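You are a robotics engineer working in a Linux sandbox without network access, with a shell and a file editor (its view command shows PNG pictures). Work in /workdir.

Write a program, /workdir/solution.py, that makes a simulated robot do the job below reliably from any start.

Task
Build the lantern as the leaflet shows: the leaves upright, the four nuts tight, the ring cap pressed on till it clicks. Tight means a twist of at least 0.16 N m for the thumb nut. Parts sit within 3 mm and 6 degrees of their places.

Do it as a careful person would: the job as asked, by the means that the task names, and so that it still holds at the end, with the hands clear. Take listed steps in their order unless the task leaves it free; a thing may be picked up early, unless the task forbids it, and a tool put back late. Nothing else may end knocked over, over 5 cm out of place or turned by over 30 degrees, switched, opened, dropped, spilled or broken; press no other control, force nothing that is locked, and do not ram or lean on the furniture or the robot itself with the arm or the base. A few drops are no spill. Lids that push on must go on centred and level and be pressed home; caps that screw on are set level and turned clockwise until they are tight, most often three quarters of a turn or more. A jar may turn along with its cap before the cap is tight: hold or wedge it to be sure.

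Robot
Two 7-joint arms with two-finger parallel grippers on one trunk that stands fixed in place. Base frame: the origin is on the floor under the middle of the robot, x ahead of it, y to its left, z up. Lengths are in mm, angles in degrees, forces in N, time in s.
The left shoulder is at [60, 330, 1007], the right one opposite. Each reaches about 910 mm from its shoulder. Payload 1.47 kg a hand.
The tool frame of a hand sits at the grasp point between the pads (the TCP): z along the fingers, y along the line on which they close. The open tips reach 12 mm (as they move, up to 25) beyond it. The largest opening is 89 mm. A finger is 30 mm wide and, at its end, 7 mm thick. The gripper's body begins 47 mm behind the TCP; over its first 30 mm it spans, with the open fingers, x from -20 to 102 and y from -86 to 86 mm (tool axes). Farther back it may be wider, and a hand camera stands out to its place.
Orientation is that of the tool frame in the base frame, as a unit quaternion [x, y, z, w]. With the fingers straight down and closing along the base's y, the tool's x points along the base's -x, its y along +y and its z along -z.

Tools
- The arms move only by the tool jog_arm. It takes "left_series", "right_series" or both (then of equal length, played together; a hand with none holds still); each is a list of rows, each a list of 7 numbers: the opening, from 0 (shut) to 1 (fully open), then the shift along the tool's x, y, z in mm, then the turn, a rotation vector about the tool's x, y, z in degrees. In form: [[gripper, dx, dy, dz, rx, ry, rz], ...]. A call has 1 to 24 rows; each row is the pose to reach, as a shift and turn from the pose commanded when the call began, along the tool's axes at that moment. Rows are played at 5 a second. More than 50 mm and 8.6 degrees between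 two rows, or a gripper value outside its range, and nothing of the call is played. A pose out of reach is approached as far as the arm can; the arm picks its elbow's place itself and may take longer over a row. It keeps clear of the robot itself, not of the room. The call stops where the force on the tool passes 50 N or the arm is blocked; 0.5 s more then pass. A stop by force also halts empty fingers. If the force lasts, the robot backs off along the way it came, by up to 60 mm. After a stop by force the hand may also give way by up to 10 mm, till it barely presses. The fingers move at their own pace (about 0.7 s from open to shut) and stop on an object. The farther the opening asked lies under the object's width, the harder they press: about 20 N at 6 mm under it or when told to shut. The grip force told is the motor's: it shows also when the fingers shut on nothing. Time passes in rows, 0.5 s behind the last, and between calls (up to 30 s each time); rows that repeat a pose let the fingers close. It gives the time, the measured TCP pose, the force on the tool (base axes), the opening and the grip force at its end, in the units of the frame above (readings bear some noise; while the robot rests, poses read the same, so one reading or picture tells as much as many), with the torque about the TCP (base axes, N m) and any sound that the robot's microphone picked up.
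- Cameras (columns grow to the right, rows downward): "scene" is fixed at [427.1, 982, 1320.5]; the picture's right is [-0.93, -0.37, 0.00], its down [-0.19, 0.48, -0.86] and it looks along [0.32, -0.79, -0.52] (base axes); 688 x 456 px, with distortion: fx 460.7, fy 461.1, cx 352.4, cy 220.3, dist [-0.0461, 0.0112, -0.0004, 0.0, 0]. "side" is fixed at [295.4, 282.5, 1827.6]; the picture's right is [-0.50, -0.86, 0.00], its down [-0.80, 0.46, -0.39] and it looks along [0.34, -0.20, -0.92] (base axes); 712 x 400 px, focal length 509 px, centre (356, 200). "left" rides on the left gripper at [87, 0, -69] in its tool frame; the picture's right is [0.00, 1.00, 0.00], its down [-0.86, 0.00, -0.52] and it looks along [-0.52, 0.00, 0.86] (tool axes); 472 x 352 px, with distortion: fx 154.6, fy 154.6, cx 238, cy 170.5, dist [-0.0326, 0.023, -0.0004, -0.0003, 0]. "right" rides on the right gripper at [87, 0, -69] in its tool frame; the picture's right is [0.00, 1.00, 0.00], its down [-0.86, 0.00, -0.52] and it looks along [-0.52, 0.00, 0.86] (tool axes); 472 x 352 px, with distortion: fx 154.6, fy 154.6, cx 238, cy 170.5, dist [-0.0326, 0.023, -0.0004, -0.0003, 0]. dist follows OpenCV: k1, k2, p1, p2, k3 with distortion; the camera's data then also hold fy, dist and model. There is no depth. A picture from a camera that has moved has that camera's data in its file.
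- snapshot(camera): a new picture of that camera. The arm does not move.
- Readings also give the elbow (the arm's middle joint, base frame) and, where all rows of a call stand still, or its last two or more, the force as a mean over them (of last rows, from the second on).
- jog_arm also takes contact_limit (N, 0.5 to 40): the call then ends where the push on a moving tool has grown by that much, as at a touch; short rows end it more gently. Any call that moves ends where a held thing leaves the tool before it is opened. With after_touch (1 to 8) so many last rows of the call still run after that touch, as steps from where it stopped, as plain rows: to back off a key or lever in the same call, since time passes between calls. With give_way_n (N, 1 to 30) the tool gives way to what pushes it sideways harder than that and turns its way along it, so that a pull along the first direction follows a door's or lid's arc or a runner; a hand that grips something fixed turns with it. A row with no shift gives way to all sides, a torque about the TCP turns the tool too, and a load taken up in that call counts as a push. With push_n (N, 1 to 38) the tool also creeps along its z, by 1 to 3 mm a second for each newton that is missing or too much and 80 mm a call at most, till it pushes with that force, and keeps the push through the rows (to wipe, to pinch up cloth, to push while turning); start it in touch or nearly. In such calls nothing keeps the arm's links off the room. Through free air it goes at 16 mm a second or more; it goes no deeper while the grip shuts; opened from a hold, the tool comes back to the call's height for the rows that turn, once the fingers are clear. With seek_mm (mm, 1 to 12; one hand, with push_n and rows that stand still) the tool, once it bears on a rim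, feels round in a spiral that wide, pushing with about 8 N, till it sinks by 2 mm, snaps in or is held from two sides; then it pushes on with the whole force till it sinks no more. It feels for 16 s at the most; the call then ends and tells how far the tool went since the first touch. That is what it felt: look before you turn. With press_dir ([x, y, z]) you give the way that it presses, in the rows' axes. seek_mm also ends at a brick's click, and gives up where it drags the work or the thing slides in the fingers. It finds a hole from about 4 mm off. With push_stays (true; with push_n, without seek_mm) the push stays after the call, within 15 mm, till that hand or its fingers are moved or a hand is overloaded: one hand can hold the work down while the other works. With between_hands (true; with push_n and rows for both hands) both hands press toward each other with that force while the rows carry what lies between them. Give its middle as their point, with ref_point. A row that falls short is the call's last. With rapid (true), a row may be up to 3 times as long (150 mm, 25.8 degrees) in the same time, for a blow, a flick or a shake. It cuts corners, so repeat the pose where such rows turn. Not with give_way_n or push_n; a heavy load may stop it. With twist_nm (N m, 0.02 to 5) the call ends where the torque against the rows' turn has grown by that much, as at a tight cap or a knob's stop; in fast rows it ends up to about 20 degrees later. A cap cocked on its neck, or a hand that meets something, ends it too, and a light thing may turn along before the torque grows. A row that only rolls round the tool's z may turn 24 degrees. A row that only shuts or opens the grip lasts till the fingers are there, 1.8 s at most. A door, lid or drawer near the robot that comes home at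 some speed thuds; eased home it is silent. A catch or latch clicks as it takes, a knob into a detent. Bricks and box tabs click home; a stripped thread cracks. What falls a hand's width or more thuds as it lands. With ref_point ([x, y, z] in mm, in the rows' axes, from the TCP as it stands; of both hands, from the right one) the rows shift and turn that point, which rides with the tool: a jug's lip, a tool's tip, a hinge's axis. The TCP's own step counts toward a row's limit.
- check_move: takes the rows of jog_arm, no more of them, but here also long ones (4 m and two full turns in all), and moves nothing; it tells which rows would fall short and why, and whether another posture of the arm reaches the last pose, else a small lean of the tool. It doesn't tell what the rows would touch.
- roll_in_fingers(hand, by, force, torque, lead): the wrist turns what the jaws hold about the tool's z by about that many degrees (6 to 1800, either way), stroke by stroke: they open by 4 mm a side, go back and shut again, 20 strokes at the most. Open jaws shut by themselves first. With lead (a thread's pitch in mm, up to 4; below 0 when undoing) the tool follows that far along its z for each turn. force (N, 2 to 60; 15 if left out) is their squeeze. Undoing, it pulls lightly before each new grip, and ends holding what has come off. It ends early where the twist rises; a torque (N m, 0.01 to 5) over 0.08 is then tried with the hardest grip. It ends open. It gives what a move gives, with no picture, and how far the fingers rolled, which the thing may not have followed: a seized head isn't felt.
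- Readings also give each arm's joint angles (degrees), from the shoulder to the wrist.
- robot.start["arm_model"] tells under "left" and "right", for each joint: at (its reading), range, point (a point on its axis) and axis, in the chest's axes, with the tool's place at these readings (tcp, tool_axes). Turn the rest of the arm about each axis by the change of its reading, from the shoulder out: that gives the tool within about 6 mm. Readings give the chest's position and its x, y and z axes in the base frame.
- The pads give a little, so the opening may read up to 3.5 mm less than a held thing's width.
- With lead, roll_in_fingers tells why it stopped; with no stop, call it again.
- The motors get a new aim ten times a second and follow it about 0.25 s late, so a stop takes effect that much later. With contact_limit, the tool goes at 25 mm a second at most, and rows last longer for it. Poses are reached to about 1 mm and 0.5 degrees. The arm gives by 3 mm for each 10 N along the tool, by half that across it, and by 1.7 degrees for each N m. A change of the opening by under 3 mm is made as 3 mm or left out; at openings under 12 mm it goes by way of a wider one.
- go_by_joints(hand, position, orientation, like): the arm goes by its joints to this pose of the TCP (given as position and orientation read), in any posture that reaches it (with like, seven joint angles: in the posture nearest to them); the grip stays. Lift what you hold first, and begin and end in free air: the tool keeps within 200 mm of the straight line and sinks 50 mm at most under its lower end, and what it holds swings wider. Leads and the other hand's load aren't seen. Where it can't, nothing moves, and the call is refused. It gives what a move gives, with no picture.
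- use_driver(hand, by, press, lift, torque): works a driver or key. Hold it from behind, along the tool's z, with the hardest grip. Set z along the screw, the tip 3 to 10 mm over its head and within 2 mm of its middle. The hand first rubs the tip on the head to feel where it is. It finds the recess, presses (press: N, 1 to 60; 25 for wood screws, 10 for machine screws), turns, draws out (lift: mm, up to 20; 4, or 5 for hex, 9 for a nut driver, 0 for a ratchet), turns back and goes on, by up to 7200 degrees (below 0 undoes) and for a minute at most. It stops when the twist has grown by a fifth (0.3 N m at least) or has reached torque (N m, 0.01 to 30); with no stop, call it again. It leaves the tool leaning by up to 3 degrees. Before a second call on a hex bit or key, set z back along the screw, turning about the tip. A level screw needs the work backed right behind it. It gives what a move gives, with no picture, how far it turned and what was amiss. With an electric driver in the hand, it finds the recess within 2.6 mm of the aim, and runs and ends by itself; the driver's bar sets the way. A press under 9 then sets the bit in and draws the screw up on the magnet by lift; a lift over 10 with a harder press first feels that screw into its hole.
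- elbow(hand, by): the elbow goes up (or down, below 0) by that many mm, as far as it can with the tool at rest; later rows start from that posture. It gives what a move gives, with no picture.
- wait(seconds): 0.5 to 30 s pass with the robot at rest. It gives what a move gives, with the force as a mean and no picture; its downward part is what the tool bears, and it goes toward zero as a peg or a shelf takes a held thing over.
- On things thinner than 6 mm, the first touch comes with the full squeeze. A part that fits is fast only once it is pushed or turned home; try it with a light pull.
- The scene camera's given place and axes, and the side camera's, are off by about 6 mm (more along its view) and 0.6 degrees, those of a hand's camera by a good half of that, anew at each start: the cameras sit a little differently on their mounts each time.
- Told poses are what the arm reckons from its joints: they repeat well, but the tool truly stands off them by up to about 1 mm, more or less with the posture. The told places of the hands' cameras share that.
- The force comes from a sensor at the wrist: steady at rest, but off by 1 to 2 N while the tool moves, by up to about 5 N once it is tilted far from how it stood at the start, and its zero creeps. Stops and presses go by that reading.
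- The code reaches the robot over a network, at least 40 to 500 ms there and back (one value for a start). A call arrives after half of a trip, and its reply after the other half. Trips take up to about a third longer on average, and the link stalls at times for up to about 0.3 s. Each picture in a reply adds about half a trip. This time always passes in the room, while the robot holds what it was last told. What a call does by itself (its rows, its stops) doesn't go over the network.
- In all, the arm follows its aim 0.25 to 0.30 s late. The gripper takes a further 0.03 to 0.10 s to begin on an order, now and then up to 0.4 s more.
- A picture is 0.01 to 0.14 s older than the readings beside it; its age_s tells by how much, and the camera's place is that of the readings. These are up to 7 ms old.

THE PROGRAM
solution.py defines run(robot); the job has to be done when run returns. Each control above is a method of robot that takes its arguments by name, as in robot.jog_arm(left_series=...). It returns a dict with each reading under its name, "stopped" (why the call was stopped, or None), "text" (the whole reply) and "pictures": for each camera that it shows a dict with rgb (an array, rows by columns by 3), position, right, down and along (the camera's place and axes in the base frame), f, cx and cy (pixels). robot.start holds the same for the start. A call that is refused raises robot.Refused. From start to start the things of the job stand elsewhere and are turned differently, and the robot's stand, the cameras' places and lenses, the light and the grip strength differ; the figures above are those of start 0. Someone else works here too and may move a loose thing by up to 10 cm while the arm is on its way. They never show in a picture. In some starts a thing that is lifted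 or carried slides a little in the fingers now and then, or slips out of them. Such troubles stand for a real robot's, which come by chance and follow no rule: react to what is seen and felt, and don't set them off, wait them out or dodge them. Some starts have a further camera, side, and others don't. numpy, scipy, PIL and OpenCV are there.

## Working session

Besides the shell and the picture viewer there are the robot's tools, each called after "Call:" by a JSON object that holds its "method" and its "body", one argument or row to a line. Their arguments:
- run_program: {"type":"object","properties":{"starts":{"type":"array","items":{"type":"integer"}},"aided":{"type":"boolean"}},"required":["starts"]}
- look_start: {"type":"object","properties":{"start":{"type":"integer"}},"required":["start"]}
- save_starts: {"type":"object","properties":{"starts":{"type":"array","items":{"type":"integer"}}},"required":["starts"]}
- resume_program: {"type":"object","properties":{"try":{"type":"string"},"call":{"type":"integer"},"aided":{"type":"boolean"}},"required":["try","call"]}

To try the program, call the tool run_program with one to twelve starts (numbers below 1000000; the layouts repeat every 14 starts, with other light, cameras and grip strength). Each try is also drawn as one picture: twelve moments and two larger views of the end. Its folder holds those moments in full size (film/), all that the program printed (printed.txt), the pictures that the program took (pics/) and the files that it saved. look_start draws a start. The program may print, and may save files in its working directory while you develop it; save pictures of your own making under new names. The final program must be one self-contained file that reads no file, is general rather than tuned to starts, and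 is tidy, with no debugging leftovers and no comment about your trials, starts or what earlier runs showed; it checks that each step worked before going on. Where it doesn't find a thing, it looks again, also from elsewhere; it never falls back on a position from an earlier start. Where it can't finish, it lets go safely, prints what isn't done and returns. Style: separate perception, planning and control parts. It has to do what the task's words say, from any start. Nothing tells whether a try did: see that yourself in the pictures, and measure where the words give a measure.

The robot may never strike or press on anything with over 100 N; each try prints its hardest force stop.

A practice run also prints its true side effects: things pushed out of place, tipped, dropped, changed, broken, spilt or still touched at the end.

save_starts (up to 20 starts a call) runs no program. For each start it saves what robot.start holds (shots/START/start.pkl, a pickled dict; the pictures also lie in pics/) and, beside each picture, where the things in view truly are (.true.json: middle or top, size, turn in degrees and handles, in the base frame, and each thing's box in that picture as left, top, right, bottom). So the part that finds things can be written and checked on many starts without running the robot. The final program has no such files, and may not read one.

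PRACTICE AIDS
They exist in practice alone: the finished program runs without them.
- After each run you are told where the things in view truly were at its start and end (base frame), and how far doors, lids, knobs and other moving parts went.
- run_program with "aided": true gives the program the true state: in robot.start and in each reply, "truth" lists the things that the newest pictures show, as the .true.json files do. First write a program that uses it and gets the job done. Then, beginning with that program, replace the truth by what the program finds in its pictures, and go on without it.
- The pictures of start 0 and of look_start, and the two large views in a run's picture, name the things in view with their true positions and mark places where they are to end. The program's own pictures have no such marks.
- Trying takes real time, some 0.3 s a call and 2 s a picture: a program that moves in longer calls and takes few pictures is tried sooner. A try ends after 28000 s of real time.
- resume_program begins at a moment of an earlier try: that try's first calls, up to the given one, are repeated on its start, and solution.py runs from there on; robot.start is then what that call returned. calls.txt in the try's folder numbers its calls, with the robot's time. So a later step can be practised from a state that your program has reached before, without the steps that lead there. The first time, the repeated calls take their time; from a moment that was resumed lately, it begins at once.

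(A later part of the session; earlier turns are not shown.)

```bash
cd /workdir; cat src/20_see.py src/30_find.py
```

```text
# ======================================================================================
# Perception: pictures, and fitting shapes to their edges
# ======================================================================================

def ramp(values, low, high):
    return np.clip((values - low) / (high - low), 0, 1)


def structure_tensor(image):
    smooth = cv2.GaussianBlur(image, (0, 0), 0.8)
    dx, dy = (cv2.Sobel(smooth, -1, *order, scale=0.125) for order in ((1, 0), (0, 1)))
    return np.dstack([(dx * dx).sum(2), (dx * dy).sum(2), (dy * dy).sum(2)])


class Camera:
    """What is learnt about one camera: how it sits off its told place, and the table's colour in it."""

    def __init__(self, name):
        self.name, self.offset, self.table_tint = name, np.eye(4), None


def told_pose(picture):
    u, _, v = np.linalg.svd(np.array([picture["right"], picture["down"], picture["along"]]).T)
    return pose(picture["position"], u @ v)


class View:
    """One picture, with the poses and openings of both hands at its time."""

    def __init__(self, camera, picture, tools, openings):
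        self.camera, self.tools, self.openings = camera, tools, openings
        self.told, self.nudge = told_pose(picture), np.eye(4)
        self.focal = np.array([picture["f"], picture.get("fy", picture["f"])])
        self.centre = np.array([picture["cx"], picture["cy"]]) - 0.5
        self.lens = np.asarray(picture.get("dist", np.zeros(5)), float)
        self.image = cv2.GaussianBlur(picture["rgb"].astype(np.float32), (0, 0), 0.5)
        self.size = np.array(self.image.shape[1::-1])
        self.maps = {}

    @property
    def pose(self):
        return self.told @ self.camera.offset @ self.nudge

    def pixels(self, local):
        """Pixels of points that are given in the camera's frame."""
        flat = np.clip(local[:, :2] / np.maximum(local[:, 2:], 1e-3), -2.2, 2.2)
        x, y = flat[:, 0], flat[:, 1]
        k1, k2, p1, p2, k3 = self.lens
        rr = x * x + y * y
        r2 = np.minimum(rr, 1.3 * ((self.size / 2 / self.focal) ** 2).sum())
        gain = 1 + r2 * (k1 + r2 * (k2 + r2 * k3))
        bent = np.stack([x * gain + 2 * p1 * x * y + p2 * (rr + 2 * x * x),
                         y * gain + 2 * p2 * x * y + p1 * (rr + 2 * y * y)], 1)
        return bent * self.focal + self.centre

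    def project(self, points, border=2):
        """Pixels of points of the room, and which of them lie in the picture."""
        local = apply(inverse(self.pose), points)
        pixels = self.pixels(local)
        return pixels, (local[:, 2] > 10) & ((pixels >= border) & (pixels <= self.size - 1 - border)).all(1)

    def obstacles(self, parts, clear=("film",)):
        """Triples of (owner, pose, solid) for the grippers and for the parts, but for what can be seen through."""
        found = [(None, self.tools[side], solid) for side in self.tools for solid in gripper_solids(self.openings[side])]
        found += [(None, self.tools[side], HAND_CAMERA) for side in self.tools if side != self.camera.name]
        for part in parts:
            where = part.pose_in(self.tools)
            found += [(part, where, solid) for solid in part.shape.solids if solid.material not in clear]
        return found

    def sees(self, points, obstacles, owner=None):
        """Which points lie in the picture with nothing in front of them."""
        seen, eye = self.project(points, 4)[1], self.pose[:3, 3]
        frame = None
        for part, where, solid in obstacles:
            if where is not frame:
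                frame, back = where, inverse(where)
                local, local_eye = apply(back, points), apply(back, eye)
            seen &= ~solid.hides(local, local_eye, -0.5 if part is owner and part else 1.5)
        return seen

    def uncovered(self, parts, grow=3.0):
        """Mask of the pixels that show neither a gripper nor one of the parts."""
        mask, back = np.ones(self.image.shape[:2], np.uint8), inverse(self.pose)
        for _, where, solid in self.obstacles(parts, clear=()):
            local = apply(back @ where, solid.hull(grow))
            if local[:, 2].max() > 20:
                local[:, 2] = np.maximum(local[:, 2], 5)
                cv2.fillConvexPoly(mask, cv2.convexHull(np.round(self.pixels(local)).astype(np.int32)), 0)
        return mask.astype(np.float32)

    def read(self, picture, pixels):
        """Values of a picture or map at pixels, given in an array of any shape."""
        flat = np.asarray(pixels, np.float32).reshape(-1, 2)
        padded = np.zeros((-(-max(len(flat), 1) // 256) * 256, 2), np.float32)
        padded[:len(flat)] = flat
        values = cv2.remap(picture, padded.reshape(-1, 256, 2), None, cv2.INTER_LINEAR, borderMode=cv2.BORDER_REPLICATE)
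        return values.reshape(len(padded), -1)[:len(flat)].reshape(pixels.shape[:-1] + picture.shape[2:])

    def tints(self):
        """Redness, yellowness and lightness of each pixel, as logarithms."""
        r, g, b = np.log(cv2.GaussianBlur(self.image, (0, 0), 0.6) + 6).transpose(2, 0, 1)
        return np.dstack([r - g, g - b, g])

    def map(self, name):
        """How much each pixel looks like a material (0 to 1); colours are taken against the table's."""
        if not self.maps:
            tints = self.tints()
            like_table = np.abs(tints[..., :2] - self.camera.table_tint[:2]).sum(2) < 0.05
            like_table &= tints[..., 2] > self.camera.table_tint[2] - 0.7
            table = np.median(tints[like_table], 0) if like_table.sum() > 500 else self.camera.table_tint
            red, yellow, light = (tints - table).astype(np.float32).transpose(2, 0, 1)
            lit = ramp(light, -1.9, -1.5)
            leaf = ramp(red - yellow, 0.2, 0.32) * ramp(red, 0.35, 0.45)
            self.maps = {
                "light": light,
                "table": ramp(np.abs(red) + np.abs(yellow) - 0.15 * np.minimum(-light, 0.5).clip(0), 0.09, 0.05)
                * ramp(light, -0.9, -0.6),
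                "paper": ramp(yellow, -0.06, -0.11) * ramp(red, -0.14, -0.09) * ramp(light, -0.6, -0.35),
                "wood": ramp(red, 0.11, 0.18) * ramp(red, 0.44, 0.36) * ramp(yellow, 0.36, 0.25)
                * ramp(light, -0.2, -0.45) * lit,
                "brass": np.maximum(ramp(yellow - 0.9 * red, 0.08, 0.22) * lit,
                                    ramp(light, 0.15, 0.3) * ramp(yellow - red, 0.03, 0.1)),
                "copper": ramp(red, 0.28, 0.38) * ramp(yellow, 0.12, 0.24) * ramp(yellow - red, 0.2, 0.08),
                "amber": np.maximum(ramp(yellow, 0.17, 0.3) * ramp(red, 0.12, 0.19), leaf),
                "leaf": leaf,
                "hole": ramp(light, -0.5, -1.6),
                "tensor": structure_tensor(self.image),
            }
        return self.maps.get(name)


def learn_table_tint(camera, views):
    """The table's colour in this camera: the commonest one where the table top is expected."""
    spots = np.array([(x, y, TABLE) for x in range(520, 920, 10) for y in range(-400, 560, 10)], float)
    tints = []
    for view in views:
        pixels, inside = view.project(spots)
        inside &= view.read(view.uncovered([]), pixels) > 0.9
        tints.append(view.read(view.tints(), pixels[inside]))
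    tints = np.vstack(tints)
    tints = tints[tints[:, 2] > np.percentile(tints[:, 2], 30)]
    tint = np.median(tints, 0)
    for width in (0.15, 0.08, 0.05):
        tint = np.median(tints[np.abs(tints[:, :2] - tint[:2]).sum(1) < width], 0)
    camera.table_tint = tint


class Edges:
    """Where the outline of a part is expected in a view, and how far from there the picture's edges lie."""

    def __init__(self, view, part, obstacles, reach):
        where, back = part.pose_in(view.tools), inverse(view.pose)
        eye = apply(inverse(where), view.pose[:3, 3])
        groups = part.shape.outline(eye, 2.5 * np.linalg.norm(eye) / view.focal[0])
        samples = np.vstack([edge for _, edge in groups] or [np.zeros((0, 9))])
        materials = np.repeat([material for material, _ in groups], [len(edge) for _, edge in groups])
        seen = view.sees(apply(where, samples[:, :3]), obstacles, part)
        samples, materials = samples[seen], materials[seen]
        self.view, self.part, self.count, self.materials = view, part, len(samples), materials
        self.points = apply(where, samples[:, :3])
        self.local = apply(back, self.points)
        self.pixels = view.pixels(self.local)
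        image_of = lambda vectors: view.pixels(self.local + vectors @ (back @ where)[:3, :3].T) - self.pixels
        along = unit(image_of(samples[:, 3:6]))
        across = along[:, ::-1] * (1, -1)
        self.across = across * np.where((across * image_of(samples[:, 6:])).sum(1) < 0, -1, 1)[:, None]
        self.miss, self.weight = self.search(along, reach) if self.count else (np.zeros(0), np.zeros(0))

    def search(self, along, reach):
        view, steps = self.view, np.arange(-reach - 2, reach + 2.01, 0.5)
        line = self.pixels[:, None] + self.across[:, None] * steps[None, :, None]
        profile = np.mean([view.read(view.image, line + k * along[:, None]) for k in (-1, 0, 1)], 0)
        contrast = np.linalg.norm(profile[:, 4:] - profile[:, :-4], axis=2)
        steps, line = steps[2:-2], line[:, 2:-2]
        fits = np.ones_like(contrast)
        for material in set(self.materials):
            chosen = self.materials == material
            if view.map(material) is not None:
                inner, outer = (view.read(view.map(material), line[chosen] + k * self.across[chosen, None]) for k in (-2, 2))
                fits[chosen] = 0.25 + 0.75 * ramp(inner - outer, 0.0, 0.5)
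        peaks = np.zeros_like(contrast)
        peaks[:, 1:-1] = (contrast[:, 1:-1] >= contrast[:, :-2]) & (contrast[:, 1:-1] > contrast[:, 2:])
        merit = peaks * np.sqrt(contrast) * fits * np.exp(-0.5 * (steps / (reach + 0.5)) ** 2)
        rows, best = np.arange(self.count), np.clip(merit.argmax(1), 1, len(steps) - 2)
        before, peak, after = (contrast[rows, best + k] for k in (-1, 0, 1))
        miss = steps[best] + np.clip(0.25 * (before - after) / np.minimum(before - 2 * peak + after, -1e-6), -0.25, 0.25)
        full = np.where(self.materials == "wax", 22.0, 45.0)
        weight = ramp(peak / full, 0.2, 1.0) * fits[rows, best] * (merit.max(1) > 0)
        return miss, weight * np.where(self.materials == "steel", 0.4, 1.0)

    def slopes(self):
        """Change of each sample's place across its edge for each mm that it moves in the camera's frame."""
        return np.stack([((self.view.pixels(self.local + 0.01 * axis) - self.pixels) * self.across).sum(1) * 100
                         for axis in np.eye(3)], 1)


def twist_rows(points, slopes):
    """Derivatives by a shift (mm) and by a turn (degrees) about the origin."""
    return np.hstack([slopes, np.radians(np.cross(points, slopes))])


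RIGID = (0, 0, 0, 0, 0, 0)
ON_TABLE = (15, 15, 0, 0, 0, 15)
ARM_SLACK = (0.35, 0.35, 0.35, 0.05, 0.05, 0.05)
MOUNT_SLACK = (4, 4, 4, 0.4, 0.4, 0.4)


def fit(views, freedom, scenery=(), reaches=(6, 3, 1.5, 1.5), slack=None, calibrate=False):
    """Move parts till their outlines lie on the edges in the views.

    `freedom` gives for each part how far it may be off: three shifts and three turns along its own axes.
    `slack` gives the same for the views that may move; with `calibrate` the cameras' seats are fitted too. `scenery` may hide the parts.
    """
    unknowns = dict(freedom)
    unknowns.update(slack or {})
    unknowns.update({view.camera: MOUNT_SLACK for view in views if calibrate})
    column = {thing: slice(6 * i, 6 * i + 6) for i, thing in enumerate(unknowns)}
    stiffness = np.maximum(np.concatenate([np.asarray(s, float) for s in unknowns.values()]), 1e-4) ** -2
    moved, everything = np.zeros(len(stiffness)), list(dict.fromkeys([*freedom, *scenery]))
    for reach in reaches:
        blocks = []
        for view in views:
            obstacles = view.obstacles(everything)
            for part in freedom:
                edges = Edges(view, part, obstacles, reach)
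                if edges.count < 3:
                    continue
                slopes = edges.slopes()
                frame = part.pose_in(view.tools) @ part.own_axes()
                rows = {part: twist_rows(apply(inverse(frame), edges.points), slopes @ view.pose[:3, :3].T @ frame[:3, :3])}
                rows.update({thing: -twist_rows(edges.local, slopes) for thing in (view, view.camera) if thing in column})
                columns = np.concatenate([np.arange(len(moved))[column[thing]] for thing in rows])
                blocks.append((columns, np.hstack(list(rows.values())), edges.miss, edges.weight))
        step = np.zeros(len(moved))
        for scale in (reach, reach / 2, reach / 3, reach / 3):
            normal, pull = np.diag(stiffness), -stiffness * moved
            for columns, J, miss, weight in blocks:
                w = 1.5 * weight / (1 + ((miss - J @ step[columns]) / scale) ** 2) ** 2
                normal[np.ix_(columns, columns)] += J.T @ (J * w[:, None])
                pull[columns] += J.T @ (w * miss)
            step = np.linalg.solve(normal, pull)
        moved += step
        for thing in unknowns:
            change = pose(step[column[thing]][:3], turn(step[column[thing]][3:]))
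            if isinstance(thing, Part):
                thing.pose = thing.pose @ thing.own_axes() @ change @ inverse(thing.own_axes())
            elif isinstance(thing, View):
                thing.nudge = thing.nudge @ change
            else:
                thing.offset = thing.offset @ change


def support(views, part, scenery=()):
    """The share of the part's visible outline that the pictures bear out."""
    found = count = 0
    for view in views:
        edges = Edges(view, part, view.obstacles(dict.fromkeys([part, *scenery])), 2.5)
        used = edges.materials != "steel"
        found += (ramp(edges.weight, 0.1, 0.4) * ramp(np.abs(edges.miss), 1.3, 0.7))[used].sum()
        count += used.sum()
    return found / max(count, 12)


# ======================================================================================
# Perception: finding the parts and the free table top
# ======================================================================================

WHOLE_TABLE = ((420, 1020), (-720, 860))


class Overhead:
    """What the views agree on in level slices of the room, on a grid seen from above."""

    def __init__(self, views, known, window=WHOLE_TABLE, cell=3.0):
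        self.views, self.cell, self.layers, self.slices = views, cell, {}, {}
        self.masks = [view.uncovered(known) for view in views]
        self.x, self.y = np.meshgrid(*(np.arange(low, high, cell) for low, high in window), indexing="ij")

    def slice(self, height):
        """For each view: the cells that it shows, their pixels and the points themselves."""
        if height not in self.slices:
            points = np.stack([self.x.ravel(), self.y.ravel(), np.full(self.x.size, TABLE + height)], 1)
            self.slices[height] = []
            for view, mask in zip(self.views, self.masks):
                near = np.flatnonzero(np.linalg.norm(points - view.pose[:3, 3], axis=1) < 3.6 * view.focal[0])
                pixels, inside = view.project(points[near])
                inside &= view.read(mask, pixels) > 0.5
                self.slices[height].append((view, near[inside], pixels[inside].astype(np.float32), points[near[inside]]))
        return self.slices[height]

    def layer(self, feature, height, along=None):
        """Mean over the views of a material's map, or of the strength of edges that run `along`."""
        key = (feature, height, along)
        if key not in self.layers:
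            total, count = np.zeros((2, self.x.size), np.float32)
            for view, cells, pixels, points in self.slice(height):
                count[cells] += 1
                if along is None:
                    total[cells] += view.read(view.map(feature), pixels)
                    continue
                u, v = unit(view.project(points + along)[0] - pixels).T
                xx, xy, yy = view.read(view.map("tensor"), pixels).T
                lengthwise = np.maximum(xx * u * u + 2 * xy * u * v + yy * v * v, 0)
                crosswise = np.maximum(xx + yy - lengthwise, 0)
                total[cells] += ramp(np.sqrt(crosswise) - np.sqrt(lengthwise), 1.0, 6.0 if feature == "faint edge" else 12.0)
            self.layers[key] = (total / (count + 0.5)).reshape(self.x.shape)
        return self.layers[key]

    def match(self, probes, rest):
        """Score of a part at each cell, if it stands as the pose `rest` does at the origin."""
        score = np.zeros(self.x.shape, np.float32)
        for feature, weight, samples in probes:
            points = apply(rest, samples[:, :3])
            for point, tangent in zip(points, samples[:, 3:6] @ rest[:3, :3].T):
                along = None
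                if feature.endswith("edge"):
                    heading = round(np.degrees(np.arctan2(tangent[1], tangent[0])) / 15) * 15 % 180
                    along = tuple(UP if abs(tangent[2]) > 0.7 else direction(heading))
                shift = np.float32([[1, 0, -point[1] / self.cell], [0, 1, -point[0] / self.cell]])
                layer = self.layer(feature, round(point[2] / 2) * 2, along)
                score += weight / len(points) * cv2.warpAffine(layer, shift, layer.shape[::-1])
        return score

    def candidates(self, probes, rests, count, spacing):
        """The best places, as pairs of (score, pose)."""
        scores = np.array([self.match(probes, rest) for rest in rests])
        best, which, found = scores.max(0), scores.argmax(0), []
        for _ in range(count):
            i = np.unravel_index(best.argmax(), best.shape)
            found.append((float(best[i]), shifted(rests[which[i]], (self.x[i], self.y[i], TABLE))))
            best[np.hypot(self.x - self.x[i], self.y - self.y[i]) < spacing] = -9
        return found


def ring(radius, z):
    return circle_samples(z * UP, radius, 1e3)


def square(half, z, pitch=40):
    corners = [np.array([a * half, b * half, z], float) for a, b in CORNERS]
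    return np.vstack([line_samples(corners[k - 1], corners[k], pitch, UP) for k in range(4)])


def stroke(a, b, pitch):
    return line_samples(np.array(a, float), np.array(b, float), pitch, UP)


def plate_probes(z):
    return [("wood", 0.3, square(64, z)), ("wood", 0.3, square(73, z)),
            ("wood", -0.3, square(81, z)), ("wood", -0.3, square(90, z))]


# For each kind: what should (weight above 0) and should not show at points of its frame.
PROBES = {
    "base": plate_probes(22) + [("wood", 0.4, ring(20, 22))],
    "roof": plate_probes(10) + [("copper", 0.4, ring(28, 22))],
    "post": [("hole", 1.0, ring(1, 124)), ("hole", -1.0, ring(8, 124)), ("wood", 0.4, ring(8, 124)),
             ("edge", 0.4, square(12, 124, 8))],
    "pane": [("edge", 0.4, stroke((-49, 0, 118), (49, 0, 118), 10)),
             ("edge", 0.2, stroke((-49.5, 0, 34), (-49.5, 0, 114), 25)),
             ("edge", 0.2, stroke((49.5, 0, 34), (49.5, 0, 114), 25)),
             ("leaf", 0.3, stroke((-24, 0, 54), (24, 0, 54), 10)), ("amber", 0.1, stroke((-49, 0, 94), (49, 0, 94), 14))],
    "dish": [("brass", 0.6, ring(23, 20)), ("brass", 0.4, ring(12, 10)), ("brass", -1.0, ring(37, 10))],
    "cap": [("copper", 1.0, ring(17, 10)), ("copper", -1.0, ring(35, 10))],
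    "nut": [("brass", 1.0, ring(7, 14)), ("brass", -1.0, ring(20, 10))],
    "candle": [("faint edge", 0.8, ring(20.6, 70)), ("faint edge", -0.5, ring(12, 70)), ("table", 0.3, ring(12, 70)),
               ("light", 0.5, ring(15, 70)), ("table", -0.1, ring(30, 70))],
}
# For each kind: the least score and the least support with which it counts as found.
ENOUGH = {"base": (0.5, 0.5), "roof": (0.5, 0.5), "post": (0.5, 0.45), "pane": (0.35, 0.35),
          "dish": (0.35, 0.45), "cap": (0.35, 0.45), "nut": (0.3, 0.4), "candle": (0.3, 0.3)}
RACKED = ("post", "pane")
FREEDOM = {kind: ON_TABLE if SHAPES[kind].symmetry else (15, 15, 0, 0, 0, 0) for kind in PROBES}
FREEDOM.update(post=(15, 15, 0, 0.5, 0.5, 15), pane=(15, 15, 0, 1, 1, 15))
# The hand that is about to take a pane sees it edge-on.
SEEN_FROM_THE_GRIP = dict(FREEDOM, pane=(0, 3, 0, 1, 0, 2))


def rack_under(part):
    """The piece of its rack that a racked part stands in."""
    return Part(part.kind + " rack", upright(*part.xy, TABLE, yaw_of(part.pose)))


def standing_poses(kind, height):
    yaws = {"base": range(0, 90, 4), "roof": range(0, 90, 4), "post": range(0, 90, 15), "pane": range(0, 180, 4)}
    return [upright(0, 0, height, yaw) for yaw in yaws.get(kind, [0])]


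def around(xy, reach):
    return tuple((centre - reach, centre + reach) for centre in xy)


def overlap(a, b):
    """Whether two parts would stand in each other."""
    return any(solid.gap(apply(inverse(q.pose) @ p.pose, [s.hull().mean(0) for s in p.shape.solids])).min() < 8
               for p, q in ((a, b), (b, a)) for solid in q.shape.solids)


def find(views, kind, wanted, known, window=WHOLE_TABLE, height=0.0, rough=False):
    """Up to `wanted` parts of a kind that stand at `height` among what the known parts leave unexplained,
    the surest first. With `rough`, the cameras' seats are not yet known."""
    least_score, least_support = ENOUGH[kind]
    overhead = Overhead(views, known, window, 2.0 if kind == "post" else 3.0)
    found = []
    for score, where in overhead.candidates(PROBES[kind], standing_poses(kind, height), wanted + 3, 25):
        part = Part(kind, where)
        if score < least_score or any(overlap(part, other) for other in known):
            continue
        if not rough:
            scenery = known + ([rack_under(part)] if height else [])
            if kind == "cap":
                orient_cap(views, part, scenery)
            fit(views, {part: FREEDOM[kind]}, scenery, (3, 2, 1.5))
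            backing = support(views, part, scenery)
            if backing < least_support:
                continue
            score += backing
        found.append((score, part))
    parts = []
    for _, part in sorted(found, key=lambda pair: -pair[0]):
        if len(parts) < wanted and not any(overlap(part, other) for other in parts):
            parts.append(part)
    return parts


def confirm(views, part, scenery, freedom=None, reaches=(3, 2, 1.5)):
    """Fit a part where it is expected. It keeps its old pose if the pictures don't bear the new one out."""
    expected = part.pose
    fit(views, {part: freedom or FREEDOM[part.kind]}, scenery, reaches)
    backing = support(views, part, scenery)
    log('  confirm', part.kind, p6(part.pose), 'moved', part.pose[:3, 3] - expected[:3, 3], 'sup %.2f' % backing)  # dev
    if backing < ENOUGH[part.kind][1]:
        part.pose = expected
    return backing >= ENOUGH[part.kind][1]


def groove_evidence(views, post, scenery):
    """For the four faces of a post: how much darker their middle is than their sides, and how well that is seen."""
    darkness, weight = np.zeros(4), np.zeros(4)
    heights, offsets = np.linspace(25, 115, 10), np.array([-8, -6.5, -1.5, 0, 1.5, 6.5, 8])
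    for view in views:
        where, obstacles = post.pose_in(view.tools), view.obstacles(dict.fromkeys([post, *scenery]))
        eye = apply(inverse(where), view.pose[:3, 3])
        for face in range(4):
            normal = direction(90 * face)
            local = 12 * normal + heights[:, None, None] * UP + offsets[None, :, None] * np.cross(UP, normal)
            points = apply(where, local.reshape(-1, 3))
            pixels = view.project(points)[0].reshape(len(heights), -1, 2)
            lengthwise = unit(np.gradient(pixels[:, 3], axis=0))
            span = np.abs(((pixels[:, -1] - pixels[:, 0]) * lengthwise[:, ::-1] * (1, -1)).sum(1))
            rows = view.sees(points, obstacles, post).reshape(len(heights), -1).all(1) & (span > 4)
            if eye @ normal > 20 and rows.any():
                light = view.read(view.map("light"), pixels[rows])
                dip = np.minimum(light[:, :2].max(1), light[:, 5:].max(1)) - light[:, 2:5].min(1)
                w = np.minimum(span[rows] - 3, 8) / 80
                darkness[face] += w @ np.clip(dip, 0, 0.4)
                weight[face] += w.sum()
    return darkness / np.maximum(weight, 1e-6), weight


def orient_post(views, post, scenery):
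    """Turn the post's frame so that its grooves face +x and +y; gives the lead over the next best way."""
    darkness, weight = groove_evidence(views, post, scenery)
    grooved = np.clip((darkness - 0.11) / 0.08, -1, 1) * np.minimum(weight, 1)
    merit = grooved + np.roll(grooved, -1)
    post.pose = post.pose @ upright(0, 0, 0, 90 * merit.argmax())
    return merit.max() - np.sort(merit)[-2]


def orient_cap(views, cap, scenery):
    """Turn the cap's frame so that its ring stands as it does in the pictures."""
    trials = [Part("cap", cap.pose @ upright(0, 0, 0, yaw)) for yaw in range(0, 180, 6)]
    scenery = [part for part in scenery if part is not cap]
    cap.pose = max(trials, key=lambda trial: support(views, trial, scenery)).pose


class TableTop:
    """The table's edges, and how high the things stand that are no part of the job."""

    def __init__(self, views, parts):
        overhead = Overhead(views, parts, cell=4.0)
        self.origin, self.cell, x, y = np.array([overhead.x[0, 0], overhead.y[0, 0]]), overhead.cell, overhead.x, overhead.y
        spots = np.array([part.xy for part in parts])
        across, along = (overhead.layer("faint edge", 0, tuple(direction(heading))) for heading in (90, 0))
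        self.front = self.edge(across, x, y, spots[:, 0].min() - 10, spots[:, 1])
        self.right = self.edge(along, y, x, spots[:, 1].min() - 10, [self.front[0] + 20, self.front[0] + 400])
        self.left = self.edge(along, -y, x, -spots[:, 1].max() - 10, [self.front[0] + 20, self.front[0] + 400])
        paper = ndimage.binary_opening((overhead.layer("paper", 0) > 0.3) & (x > self.front[0] + 150)
                                       & (self.inside(np.stack([x, y], -1)) > 10), iterations=2)
        leaflet = np.zeros(x.shape, np.uint8)
        if paper.any():
            labels = ndimage.label(ndimage.binary_dilation(paper, iterations=4))[0]
            cells = np.argwhere(paper & (labels == np.bincount(labels[paper]).argmax()))
            cv2.fillConvexPoly(leaflet, cv2.convexHull(cells[:, ::-1].astype(np.int32)), 1)
            leaflet = np.maximum.accumulate(leaflet, axis=0)
        leaflet[x > 1000] = 1
        self.leaflet = (ndimage.distance_transform_edt(1 - leaflet) - ndimage.distance_transform_edt(leaflet)) * self.cell

    def edge(self, strength, depth, run, limit, extent):
        """The line depth = offset + slope * run, short of `limit`, along which the edges are strongest."""
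        cells = (run > np.min(extent)) & (run < np.max(extent)) & (depth < limit)
        best = (0.0, limit - 10, 0.0)
        for slope in np.linspace(-0.12, 0.12, 25):
            bins = np.round((limit + 150 - depth[cells] + slope * run[cells]) / self.cell).astype(int)
            votes = np.bincount(np.maximum(bins, 0), strength[cells], minlength=1)
            best = max(best, (votes.max(), limit + 150 - votes.argmax() * self.cell, slope))
        return best[1:]

    def inside(self, points):
        """How far points lie within the table's edges."""
        x, y = points[..., 0], points[..., 1]
        return np.min([depth - offset - slope * run for (offset, slope), depth, run in
                       ((self.front, x, y), (self.right, y, x), (self.left, -y, x))], 0)

    def leaflet_gap(self, points):
        """How far points keep from the leaflet, which leans back from its foot."""
        cells = ((points[:, :2] - self.origin) / self.cell).T
        from_foot = ndimage.map_coordinates(self.leaflet, cells, order=1, mode="nearest")
        return 0.9 * from_foot + 0.4 * (points[:, 2] - TABLE)
```

```bash
cd /workdir; cat src/35_scene.py
```

```text
# ======================================================================================
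# Perception: the state of the job
# ======================================================================================

SEARCH_ORDER = ("roof", "post", "pane", "dish", "cap", "nut", "candle")
HELD_FAST, SLID, SWUNG = (3, 0.3, 0.15, 0.1, 0.1, 0.1), (3, 0.3, 3, 0.1, 0.15, 0.1), (5, 0.3, 4, 0.1, 5, 0.1)
ROUND_GRIPS = ("roof", "cap")
NEARLY_STILL = (2, 2, 0, 0, 0, 1)
OTHER_ARM = (0.8, 0.8, 0.8, 0.15, 0.15, 0.15)


class Scene:
    """What is known to stand on the table: the lantern as far as it is built, the loose parts and the racks."""

    def __init__(self):
        self.lantern, self.table, self.loose, self.racks = None, None, [], []
        self.open_seats = {kind: list(seats) for kind, seats in SEATS.items()}
        self.calibrated = False

    def things(self):
        return [thing for thing in (self.lantern, *self.loose, *self.racks) if thing]

    def supply(self, kind):
        return [part for part in self.loose if part.kind == kind]

    def lacking(self, kind):
        return len(self.open_seats[kind]) - len(self.supply(kind))

    def top(self):
        """The height of the highest thing that may stand on the table."""
        return TABLE + (self.lantern.shape.height if self.lantern else ROD_TOP)

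    def add_to_lantern(self, part, seat):
        self.loose.remove(part)
        self.open_seats[part.kind] = [other for other in self.open_seats[part.kind] if distance(other, seat) > 1]
        self.lantern.shape = self.lantern.shape.joined(part.shape, seat)

    def update(self, views):
        """Bring all of this up to date with views of the whole table."""
        if not self.calibrated:
            self.calibrate(views)
        scenery = self.things()
        self.loose = [part for part in self.loose if confirm(views, part, scenery)]
        self.find_lantern(views)
        for kind in SEARCH_ORDER:
            self.search(views, kind)
        parts = [thing for thing in self.things() if thing not in self.racks]
        if parts:
            fit(views, {part: FREEDOM[part.kind] for part in parts}, self.racks, (2, 1.5),
                {view: ARM_SLACK for view in views}, calibrate=not self.calibrated)
        if self.lantern and not self.calibrated:
            self.table, self.calibrated = TableTop(views, self.things()), True

    def calibrate(self, views):
        """A first fit of the cameras' seats, on the two big plates."""
        for camera in {view.camera for view in views}:
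            camera.offset = np.eye(4)
            learn_table_tint(camera, [view for view in views if view.camera is camera])
        plates = []
        for kind in ("roof", "base"):
            plates += find(views, kind, 1, plates, rough=True)
        if plates:
            fit(views, {part: ON_TABLE for part in plates}, (), (8, 5, 3, 2), calibrate=True)
        self.lantern = next((part for part in plates if part.kind == "base"), None)
        self.loose, self.racks = [part for part in plates if part.kind == "roof"], []

    def find_lantern(self, views):
        """Tells whether the views show the lantern, where it was or elsewhere."""
        others = self.loose + self.racks
        if self.lantern and confirm(views, self.lantern, others):
            return True
        plate, height = ("base", 0) if self.open_seats["roof"] else ("roof", ROOF_FOOT)
        trials = []
        for _, where in Overhead(views, others).candidates(PROBES[plate], standing_poses(plate, height), 2, 25):
            for yaw in range(0, 360, 90):
                trial = Part("base", raised(where, -height) @ upright(0, 0, 0, yaw))
                trial.shape = (self.lantern or trial).shape
                if confirm(views, trial, others):
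                    turned = abs(wrap(yaw_of(trial.pose) - yaw_of((self.lantern or trial).pose)))
                    trials.append((support(views, trial, others) - turned / 3000, trial))
        if trials:
            found = max(trials, key=lambda pair: pair[0])[1]
            self.lantern = self.lantern or found
            self.lantern.pose = found.pose
        return bool(trials)

    def search(self, views, kind):
        """Look for the lacking parts of a kind; posts and panes first in their rack."""
        if kind in RACKED and self.lacking(kind):
            surest = find(views, kind, 1, self.things(), height=RACK_FLOOR)
            if surest:
                found = find(views, kind, self.lacking(kind), self.things(), around(surest[0].xy, 190), RACK_FLOOR)
                self.loose += found
                self.racks += [rack_under(part) for part in found]
        if kind != "pane" and self.lacking(kind):
            self.loose += find(views, kind, self.lacking(kind), self.things())

    def gauge(self, own, watching, load):
        """Fit a held part and the lantern together, in the view from the holding hand and in those from
        the other one. The part counts as held fast unless the pictures show that it has slid or swung.
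        Gives the support of both."""
        views, start, scenery = [own] + watching, load.pose, self.things()
        slack = {view: OTHER_ARM for view in watching}
        before = self.lantern.pose  # dev
        fit(views, {self.lantern: NEARLY_STILL}, scenery, (5, 3, 1.5), slack)
        ways = [-start[:3, 2]] + ([UP] if start[2, 2] > -0.98 else [])
        guesses = [(0.0, HELD_FAST, start), (0.1, SWUNG, start)]
        guesses += [(0.05, SLID, shifted(start, slide * way)) for way in ways for slide in range(-5, 35, 5)]
        trials = []
        for handicap, freedom, guess in guesses:
            load.pose, freedom = guess, freedom[:5] + (3 if load.kind in ROUND_GRIPS else freedom[5],)
            fit(views, {load: freedom}, scenery, (4, 2, 1.5))
            trials.append((support(views, load, scenery) - handicap, freedom, load.pose))
        best = int(np.argmax([trial[0] for trial in trials]))
        _, freedom, load.pose = trials[best]
        fit(views, {load: freedom, self.lantern: NEARLY_STILL}, scenery, (2, 1.5), slack)
        backing = [support(views, part, scenery) for part in (load, self.lantern)]
        self.trials = [trial[0] for trial in trials]  # dev
        log('  gauge', best, 'part', p6(inverse(load.own_axes()) @ inverse(start) @ load.pose @ load.own_axes()), 'base', p6(inverse(before) @ self.lantern.pose), 'sup', np.array(backing), np.array(self.trials))  # dev
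        return backing

    def off_seat(self, views, part, seat):
        """How far over its seat a part stands that was just let go; None if it isn't to be seen there."""
        part.pose = self.lantern.pose @ seat
        scenery = self.things()
        fit(views, {self.lantern: NEARLY_STILL}, scenery, (2, 1.5), {view: OTHER_ARM for view in views[1:]})
        trials = []
        for height in (0, 5):
            part.pose = raised(self.lantern.pose @ seat, height)
            fit(views, {part: (0.4, 0.4, 4, 0.5, 0.5, 1)}, scenery, (3, 2, 1.5))
            trials.append((support(views, part, scenery), part.pose))
            log('  off_seat', height, p6(inverse(self.lantern.pose @ seat) @ part.pose), 'sup %.2f' % trials[-1][0])  # dev
        backing, part.pose = max(trials, key=lambda trial: trial[0])
        return part.pose[2, 3] - (self.lantern.pose @ seat)[2, 3] if backing > 0.25 else None
```

```bash
cd /workdir; cat src/40_plan.py
```

```text
# ======================================================================================
# Planning: what the arms reach, and what they would touch
# ======================================================================================

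WRIST_BACK, WRIST_ASIDE, ARM_SPAN = 247.0, 76.0, 640.0
MOST_TWIST, ARMS_APART = 160.0, 140.0


def heading_of(T):
    return float(np.degrees(np.arctan2(T[0, 1], -T[1, 1])))


class Arm:
    """The joints of one arm, from the robot's own model."""

    def __init__(self, start, side):
        model = start["arm_model"][side]
        chest = pose(start["chest position"], np.array(start["chest axes"]).T)
        self.side, self.zero = side, np.array(model["at"])
        self.low, self.high = np.array(model["range"]).T
        self.points, self.axes = apply(chest, model["point"]), unit(np.array(model["axis"]) @ chest[:3, :3].T)
        self.tool = chest @ pose(model["tcp"], np.array(model["tool_axes"]).T)
        self.shoulder = self.points[0]
        self.park = tool_pose((420, 430 * np.sign(self.shoulder[1]), 1050), 0)

    def forward(self, angles):
        """The tool's pose, and a point and the direction of each joint's axis."""
        T, points, axes = np.eye(4), [], []
        for point, axis, change in zip(self.points, self.axes, angles - self.zero):
            points.append(apply(T, point))
            axes.append(T[:3, :3] @ axis)
            R = turn(axis * change)
            T = T @ pose(point - R @ point, R)
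        return T @ self.tool, np.array(points), np.array(axes)

    def posture(self, goal):
        """Joint angles for a pose with the elbow straight up and the last joint in mid-range."""
        sense = self.axes[0][2]
        angles = np.array([sense * self.bearing(goal), 15, 0, 100, 0, 55, -sense * self.twist(goal)])
        for _ in range(40):
            T, points, axes = self.forward(angles)
            miss = np.r_[(goal[:3, 3] - T[:3, 3]) / 300, np.radians(turn_vector(goal[:3, :3] @ T[:3, :3].T))]
            J = np.vstack([np.cross(axes, T[:3, 3] - points).T / 300, axes.T])
            J[:, 2] = 0
            step = J.T @ np.linalg.solve(J @ J.T + 1e-3 * np.eye(6), miss)
            angles = np.clip(angles + np.degrees(step) / max(1, np.abs(step).max() / 0.3), self.low + 2, self.high - 2)
        return angles

    def range_to(self, points):
        return np.linalg.norm(np.asarray(points)[..., :2] - self.shoulder[:2], axis=-1)

    def bearing(self, T):
        return float(np.degrees(np.arctan2(T[1, 3] - self.shoulder[1], T[0, 3] - self.shoulder[0])))

    def twist(self, T):
        return wrap(heading_of(T) - self.bearing(T))

    def spare(self, T):
        """By how much the arm could stretch beyond this pose."""
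        to_wrist = T[:3, 3] - WRIST_BACK * T[:3, 2] - self.shoulder
        along = to_wrist @ T[:3, 2]
        return ARM_SPAN - np.hypot(along, np.linalg.norm(to_wrist - along * T[:3, 2]) - WRIST_ASIDE)

    def footprint(self, T):
        """Points along the arm as it is seen from above."""
        wrist = T[:3, 3] - WRIST_BACK * T[:3, 2]
        return np.vstack([np.linspace(self.shoulder, wrist, 12), np.linspace(wrist, T[:3, 3], 6),
                          apply(T, [HAND_CAMERA.centre])])[:, :2]

    def within_reach(self, T):
        while self.spare(T) < -0.5:
            T = shifted(T, self.spare(T) * direction(self.bearing(T)))
        return T

    def blend(self, A, B, step=42.0, swing=8.0):
        """Poses after A on the straight way to B; the wrist never turns through the end of its range."""
        first, last = (self.bearing(T) + self.twist(T) for T in (A, B))
        lean_a, lean_b = turn((0, 0, -first)) @ A[:3, :3], turn((0, 0, -last)) @ B[:3, :3]
        change = turn_vector(lean_a.T @ lean_b)
        n = int(np.ceil(max(1, distance(A, B) / step, (abs(last - first) + np.linalg.norm(change)) / swing)))
        return [pose(A[:3, 3] + s * (B[:3, 3] - A[:3, 3]), turn((0, 0, first + s * (last - first))) @ lean_a @ turn(s * change))
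                for s in np.arange(1, n + 1) / n]


class Space:
    """The things that stand on the table, and the arms with their tools at `stances`, as obstacles to a hand."""

    def __init__(self, things, table, stances):
        self.table, self.footprints = table, {arm: arm.footprint(T) for arm, T in stances.items()}
        self.points = np.vstack([apply(thing.pose, thing.shape.skin) for thing in things] or [np.zeros((0, 3))])

    def clearance(self, arm, T, opening, load=None):
        """The least gap to the hand, its forearm and a load, which is a shape and its pose in the tool frame."""
        solids = gripper_solids(opening) + [HAND_CAMERA, Box((0, 0, -WRIST_BACK), (55, 55, 50))]
        corners = apply(T, np.vstack([solid.hull() for solid in solids]))
        gaps = [self.table.leaflet_gap(corners).min(), corners[:, 2].min() - TABLE + 20]
        points = self.points[self.points[:, 2] > corners[:, 2].min() - 40]
        local = apply(inverse(T), points)
        local = local[(np.abs(local[:, :2]) < 140).all(1)]
        gaps += [solid.gap(local).min(initial=40) for solid in solids]
        wrist = T[:3, 3] - WRIST_BACK * T[:3, 2]
        forearm = unit(arm.shoulder - wrist)
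        nearest = wrist + np.clip((points - wrist) @ forearm, 0, 400)[:, None] * forearm
        gaps.append(np.linalg.norm(points - nearest, axis=1).min(initial=100) - 55)
        own = arm.footprint(T)
        gaps += [np.linalg.norm(own[:, None] - theirs, axis=2).min() - ARMS_APART
                 for other, theirs in self.footprints.items() if other is not arm]
        if load:
            shape, where = load[0], T @ load[1]
            local = apply(inverse(where), self.points)
            local = local[np.linalg.norm(local, axis=1) < np.hypot(shape.radius, shape.height) + 40]
            gaps += [solid.gap(local).min(initial=40) for solid in shape.solids]
            gaps.append(self.table.leaflet_gap(apply(where, shape.hull)).min())
        return min(gaps)

    def route(self, arm, A, B, opening, load=None):
        """A way from A over the things to B, as two lists of poses: till over B, and down to it. Or None."""
        hanging = np.vstack([[0, 0, 25]] + ([apply(load[1], load[0].hull)] if load else []))
        drop = max(-(hanging @ T[2, :3]).min() for T in (A, B))
        ends = [(T[:2, 3], min(self.clearance(arm, T, opening, load) - 2, 0)) for T in (A, B)]
        margin = lambda T: min(20, *(gap + 0.2 * np.linalg.norm(T[:2, 3] - xy) for xy, gap in ends))
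        for height in (190, 240, 290, 150, 100) if load else (190, 240, 290):
            z = max(TABLE + height + drop, A[2, 3], B[2, 3])
            corners = [A, raised(A, z - A[2, 3]), raised(B, z - B[2, 3]), B]
            up, across, down = ([arm.within_reach(T) for T in arm.blend(P, Q, 25)] for P, Q in zip(corners, corners[1:]))
            if all(self.clearance(arm, T, opening, load) >= margin(T) for T in up + across + down):
                return up + across, down[:-1] + [B]
        return None


# ======================================================================================
# Planning: grips, and who carries what
# ======================================================================================

class Grip:
    """How a kind of part is taken: across what width, between which heights over its foot, from which sides,
    how much wider the fingers open, and how far it is lifted before it goes anywhere."""

    def __init__(self, width, tip_height, top, heading_step, play, lift):
        self.width, self.tip_height, self.top = width, tip_height, top
        self.headings, self.opening, self.lift = range(0, 360, heading_step), width + play, lift

    def tool(self, heading, tilt):
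        """The tool's pose in the part's frame. The line of contact passes through the middle of the pads."""
        T, sine = tool_pose((0, 0, 0), heading, tilt), np.sin(np.radians(tilt))
        aside = np.clip(0.5 * min(self.top - self.tip_height, 35) * sine, -10, 10)
        tip = (self.tip_height + (15 - abs(aside)) * abs(sine)) * UP
        return shifted(T, tip + aside * T[:3, 0] - tip_reach(self.width) * T[:3, 2])


GRIPS = {
    "base": Grip(6, 130, ROD_TOP, 15, 24, 6),
    "dish": Grip(54, 7.5, 20, 15, 18, 25),
    "candle": Grip(42, 38, 70, 15, 22, 25),
    "post": Grip(24, 89, POST_HEIGHT, 90, 16, 28),
    "pane": Grip(3, 91, PANE_HEIGHT, 180, 19, 28),
    "roof": Grip(36, 35, CHIMNEY_TOP, 15, 24, 25),
    "nut": Grip(23, 3.5, NUT_HEIGHT, 15, 19, 25),
    "cap": Grip(48, 2.0, 9, 36, 22, 25),
}
TILTS = (0, 6, -6, 12, -12, 18, 24, 30, 36, 42, 48)


class Fitting:
    """How a kind of part goes on: how high over its seat it meets the lantern, from how high it is brought down,
    by what steps it may be turned there, and with which tilts of the hand."""

    def __init__(self, entry, rise, symmetry, tilts=TILTS):
        self.entry, self.rise, self.symmetry, self.tilts = entry, rise, symmetry, tilts


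FITTINGS = {
    "dish": Fitting(5, 165, 15, (0,)),
    "candle": Fitting(16, 160, 15, (0,)),
    "post": Fitting(ROD_TOP - POST_FOOT, ROD_TOP - POST_FOOT + 16, 360),
    "pane": Fitting(ROOF_FOOT - BASE_THICK, ROD_TOP - BASE_THICK + 12, 180),
    "roof": Fitting(ROD_TOP - ROOF_FOOT, ROD_TOP - ROOF_FOOT + 24, 90),
    "nut": Fitting(ROD_TOP - ROOF_FOOT - ROOF_THICK, 30, 15, (0,)),
    "cap": Fitting(STUD_TOP - CHIMNEY_TOP, 30, 90, (0, 6, 12)),
}
ON_THE_TABLE = Fitting(0, 30, 15)
AWKWARD = 42.0


class Carry:
    """A plan: `arm` takes `part` with the tool at `hold` in the part's frame and brings it to `goal`."""

    def __init__(self, cost, arm, part, hold, goal):
        self.cost, self.arm, self.part, self.hold, self.goal = cost, arm, part, hold, goal


def look_height(part):
    """How far over its grip the hand stops for a last look at a part."""
    return part.shape.height - GRIPS[part.kind].tip_height + 20


def visit_cost(arm, space, T, opening, rise):
    """How awkward it is to come down to the pose T from `rise` above it; infinite if it can't be done."""
    spare, twist = min(arm.spare(T), arm.spare(raised(T, rise))), abs(arm.twist(T))
    if spare < 0 or twist > MOST_TWIST:
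        return np.inf
    gap, climb = np.inf, max(rise, TABLE + ROD_TOP - T[2, 3])
    for height in np.linspace(0, climb, int(climb / 40) + 2):
        gap = min(gap, space.clearance(arm, arm.within_reach(raised(T, height)), opening))
        if gap < 2:
            return np.inf
    return 0.4 * max(30 - spare, 0) + 0.02 * max(150 - spare, 0) + 0.03 * twist + 1.5 * max(15 - gap, 0)


class Planner:
    """Plans the carrying of one part; it remembers what each way of taking and of putting it costs."""

    def __init__(self, arms, space, part):
        self.arms, self.space, self.part, self.grip, self.costs = arms, space, part, GRIPS[part.kind], {}

    def cost(self, arm, where, heading, tilt, rise):
        key = (arm, where.tobytes(), heading % 360, tilt)
        if key not in self.costs:
            self.costs[key] = visit_cost(arm, self.space, where @ self.grip.tool(heading, tilt), self.grip.opening, rise)
        return self.costs[key]

    def carry(self, goal, fitting):
        """The best way to bring the part to `goal`, or None."""
        part, grip, options = self.part, self.grip, []
        for tilt, arm in itertools.product(fitting.tilts, self.arms):
            if options and min(option.cost for option in options) < 0.5 * abs(tilt) + 4:
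                break
            for heading in grip.headings:
                take = self.cost(arm, part.pose, heading, tilt, look_height(part)) + 0.5 * abs(tilt)
                for yaw in range(0, 360, fitting.symmetry) if take < np.inf else ():
                    cost = take + self.cost(arm, goal, heading + yaw, tilt, fitting.rise)
                    if cost < np.inf:
                        options.append(Carry(cost, arm, part, grip.tool(heading, tilt), goal @ upright(0, 0, 0, yaw)))
        for option in sorted(options, key=lambda option: option.cost)[:12]:
            lifted, hovering = raised(part.pose @ option.hold, grip.lift), raised(option.goal @ option.hold, fitting.rise)
            if self.space.route(option.arm, lifted, hovering, grip.width, (part.shape, inverse(option.hold))):
                return option
        return None


def pair_up(planners, goals, fitting):
    """Share the parts out among the goals. Gives the pair to begin with, as two indices, and its plan or None."""
    plans = [[planner.carry(goal, fitting) for goal in goals] for planner in planners]
    costs = np.array([[plan.cost if plan else 1e3 for plan in row] for row in plans])
    i, j = min(zip(*linear_sum_assignment(costs)), key=lambda pair: costs[pair])
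    return i, j, plans[i][j]


def free_spots(arms, space, part, near, keep_out=None):
    """Places on the table where a part is easy to take again, those close to `near` first."""
    spots = np.array([(x, y, TABLE) for x in range(480, 800, 15) for y in range(-660, 760, 15)], float)
    radius, ranges = part.shape.radius, np.min([arm.range_to(spots) for arm in arms], 0)
    good = (space.table.inside(spots) > radius + 20) & (space.table.leaflet_gap(spots) > radius + 50) & (ranges < 685)
    if keep_out:
        good &= keep_out(spots) > radius + 8
    room = np.full(len(spots), 100.0)
    for above, margin in ((0, 18), (45, 40)):
        points = space.points[space.points[:, 2] >= TABLE + above, :2]
        if len(points):
            room = np.minimum(room, KDTree(points).query(spots[:, :2])[0] - radius - margin)
    cost = np.linalg.norm(spots[:, :2] - near, axis=1) + 8 * np.maximum(30 - room, 0)
    chosen = []
    for spot in spots[good & (room > 0)][cost[good & (room > 0)].argsort()]:
        if all(np.linalg.norm(spot - other) > 40 for other in chosen):
            chosen.append(spot)
    return [pose(spot) for spot in chosen]


def plan_relay(planner, goal, fitting, direct):
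    """A plan to set a part down where it can be taken anew and brought to `goal`.
    None if there is none, or if the `direct` plan is about as good."""
    if direct and direct.cost < AWKWARD:
        return None
    options, kind = [], planner.part.kind
    for spot in free_spots(planner.arms, planner.space, planner.part, goal[:2, 3])[:25] if kind != "pane" else ():
        first = planner.carry(spot, ON_THE_TABLE)
        second = first and Planner(planner.arms, planner.space, Part(kind, first.goal)).carry(goal, fitting)
        if second and (not direct or second.cost + 0.3 * first.cost < direct.cost - 12):
            options.append((first.cost + second.cost, first))
        if len(options) == 4:
            break
    return min(options, key=lambda option: option[0])[1] if options else None


def plan_aside(planner, keep_out):
    """A plan to set a part down nearby, where `keep_out` leaves room, or None."""
    spots = free_spots(planner.arms, planner.space, planner.part, planner.part.xy, keep_out)
    plans = itertools.islice(filter(None, (planner.carry(spot, ON_THE_TABLE) for spot in spots)), 3)
    return min(plans, key=lambda plan: plan.cost, default=None)


# ======================================================================================
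# Planning: where to look from
# ======================================================================================

# Position, heading and tilt of the tool for the views of the whole table.
SURVEY = {
    "right": [(540, -400, 970, -25, 25), (640, -330, 960, 45, 10), (720, -180, 970, 10, 30),
              (600, -130, 960, -50, 10), (540, -20, 970, 30, 25)],
    "left": [(540, 590, 970, 25, 25), (640, 450, 960, -45, 10), (700, 300, 970, -10, 25),
             (600, 220, 960, 50, 10), (680, 80, 970, -25, 30)],
}


def survey_poses(arm, top, variant):
    """Views of the table from over the height `top`; each variant takes them from somewhat elsewhere."""
    dx, dy, swing = ((0, 0, 0), (-40, -70, 20), (-20, 70, -20))[variant % 3]
    return [arm.within_reach(tool_pose((x + dx, y + dy, max(z, top + 60)), heading + swing, tilt))
            for x, y, z, heading, tilt in SURVEY[arm.side]]


def lookout(mount, target, azimuth, aside, above):
    """The tool's pose for a look at `target` from that side, with the target well clear of the fingers."""
    T = tool_pose((0, 0, 0), azimuth + 180, np.degrees(np.arctan2(aside, above)))
    return shifted(T, target + aside * direction(azimuth) + above * UP - (T @ mount)[:3, 3])


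def lookouts(arm, mount, space, target, asides):
    """Triples of (azimuth, distance aside, tool pose) for the looks at `target` that an arm can take."""
    for azimuth, aside in itertools.product(range(0, 360, 15), asides):
        T = lookout(mount, target, azimuth, aside, max(0.7 * aside, TABLE + 310 - target[2]))
        wrist = T[:3, 3] - WRIST_BACK * T[:3, 2]
        if (arm.spare(T) > 15 and abs(arm.twist(T)) < 80 and wrist[0] > 230 and arm.range_to(wrist) > 280
                and space.clearance(arm, T, FULL_OPENING) > 15):
            yield azimuth, aside, T


# ======================================================================================
# Planning: where the base should stand
# ======================================================================================

TRAILER_LENGTHS = (130.0, 200.0)
PLATE = Box((0, 0, 0), (77, 77, 1e4))
SMALL = ("dish", "candle", "nut", "cap")


def towed(start, rod, end, length, share=1.0):
    """Pose of the base after its rod (a point in its frame) is drawn that share of the straight way to `end`."""
    first = apply(start, rod)
    way = (end - first) * (1, 1, 0)
    behind = np.degrees(np.arctan2(-way[1], -way[0]))
    angle = np.radians(wrap(yaw_of(start) + np.degrees(np.arctan2(-rod[1], -rod[0])) - behind))
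    swing = 2 * np.arctan(np.tan(angle / 2) * np.exp(-share * np.linalg.norm(way) / length)) - angle
    return pose(first + share * way, turn((0, 0, np.degrees(swing))) @ start[:3, :3]) @ pose(-rod)


def site_cost(site, arms, suppliers, table):
    """How awkward the lantern is to build with its base at `site`; infinite if it can't be done.
    `suppliers` names the arm that reaches the posts and the one that reaches the panes."""
    def tilt(arm, seat, period):
        T = site @ seat
        use = np.cos(np.radians(wrap(yaw_of(T) - arm.bearing(T), period)))
        return max(arm.range_to(T[:3, 3]) - 645, 0) / (4.3 * max(use, 0.05))

    overhang = -table.inside(apply(site, PLATE.hull())).min()
    rods = np.array([(site @ seat)[:3, 3] for seat in SEATS["nut"]])
    farthest = np.min([arm.range_to(rods) for arm in arms], 0).max()
    tilts = [min(tilt(arm, seat, 90) + 30 * (arm is not suppliers["post"]) for arm in arms) for seat in SEATS["post"]]
    pane_tilts = [tilt(suppliers["pane"], seat, 180) for seat in SEATS["pane"]]
    if overhang > 35 or farthest > 688 or max(pane_tilts) > 36:
        return np.inf
    tilts += pane_tilts
    return max(overhang + 15, 0) + 0.5 * max(farthest - 640, 0) + 0.25 * sum(tilts) + 0.5 * max(tilts)


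class Tow:
    """A plan to draw the base by one rod to `end`, and the room that this takes."""

    def __init__(self, start, rod, end):
        self.rod, self.end = rod, end
        self.sites = [towed(start, rod, end, length) for length in TRAILER_LENGTHS]
        self.lane = [towed(start, rod, end, length, share) for length in TRAILER_LENGTHS for share in np.linspace(0.15, 1, 6)]

    @staticmethod
    def gap(poses, points):
        return np.min([PLATE.gap(apply(inverse(T), points)) for T in poses], 0)

    def room(self, points):
        """How far points keep from where the base passes and from where the hands will work."""
        return np.minimum(self.gap(self.lane, points) - 15, self.gap(self.sites, points) - 45)

    def in_the_way(self, parts):
        return [part for part in parts if self.room(part.pose[None, :3, 3])[0] < part.shape.radius]


def plan_tows(base, arms, suppliers, fixed, loose):
    """Ways to draw the base to a good site, the best first. `fixed` is the space of all that stays."""
    options, low = [], fixed.points[fixed.points[:, 2] < TABLE + 30]
    for seat in SEATS["nut"]:
        rod = seat[:3, 3] * (1, 1, 0)
        first, leading = apply(base.pose, rod), unit(base.pose[:3, :3] @ rod)
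        for x, y in itertools.product(range(480, 700, 15), range(-150, 280, 15)):
            end = np.array([x, y, TABLE])
            if unit(end - first) @ leading < 0.3:
                continue
            sites = [towed(base.pose, rod, end, length) for length in TRAILER_LENGTHS]
            cost = max(site_cost(site, arms, suppliers, fixed.table) for site in sites)
            if cost < np.inf:
                tow = Tow(base.pose, rod, end)
                lane_gap, site_gap = (tow.gap(poses, low).min(initial=99) for poses in (tow.lane, tow.sites))
                if lane_gap > 10:
                    cost += 10 * len(tow.in_the_way(loose)) + max(30 - lane_gap, 0) + 0.5 * max(45 - site_gap, 0)
                    options.append((cost + 10 * (1 - unit(end - first) @ leading), tow))
    return sorted(options, key=lambda option: option[0])


def plan_rod_grip(arms, space, base, tow):
    """The arm and the tool's pose in the base's frame for a tow, or None."""
    grip, options = GRIPS["base"], []
    way = tow.end - apply(base.pose, tow.rod)
    for arm, tilt, heading in itertools.product(arms, TILTS, grip.headings):
        hold = pose(tow.rod) @ grip.tool(heading, tilt)
        T = base.pose @ hold
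        cost = 0.5 * abs(tilt) + visit_cost(arm, space, T, grip.opening, look_height(base))
        if cost < np.inf and arm.spare(raised(shifted(T, way), 60)) > 10:
            options.append((cost + 0.05 * abs(arm.twist(shifted(T, way))), arm, hold))
    return min(options, key=lambda option: option[0])[1:] if options else None
```

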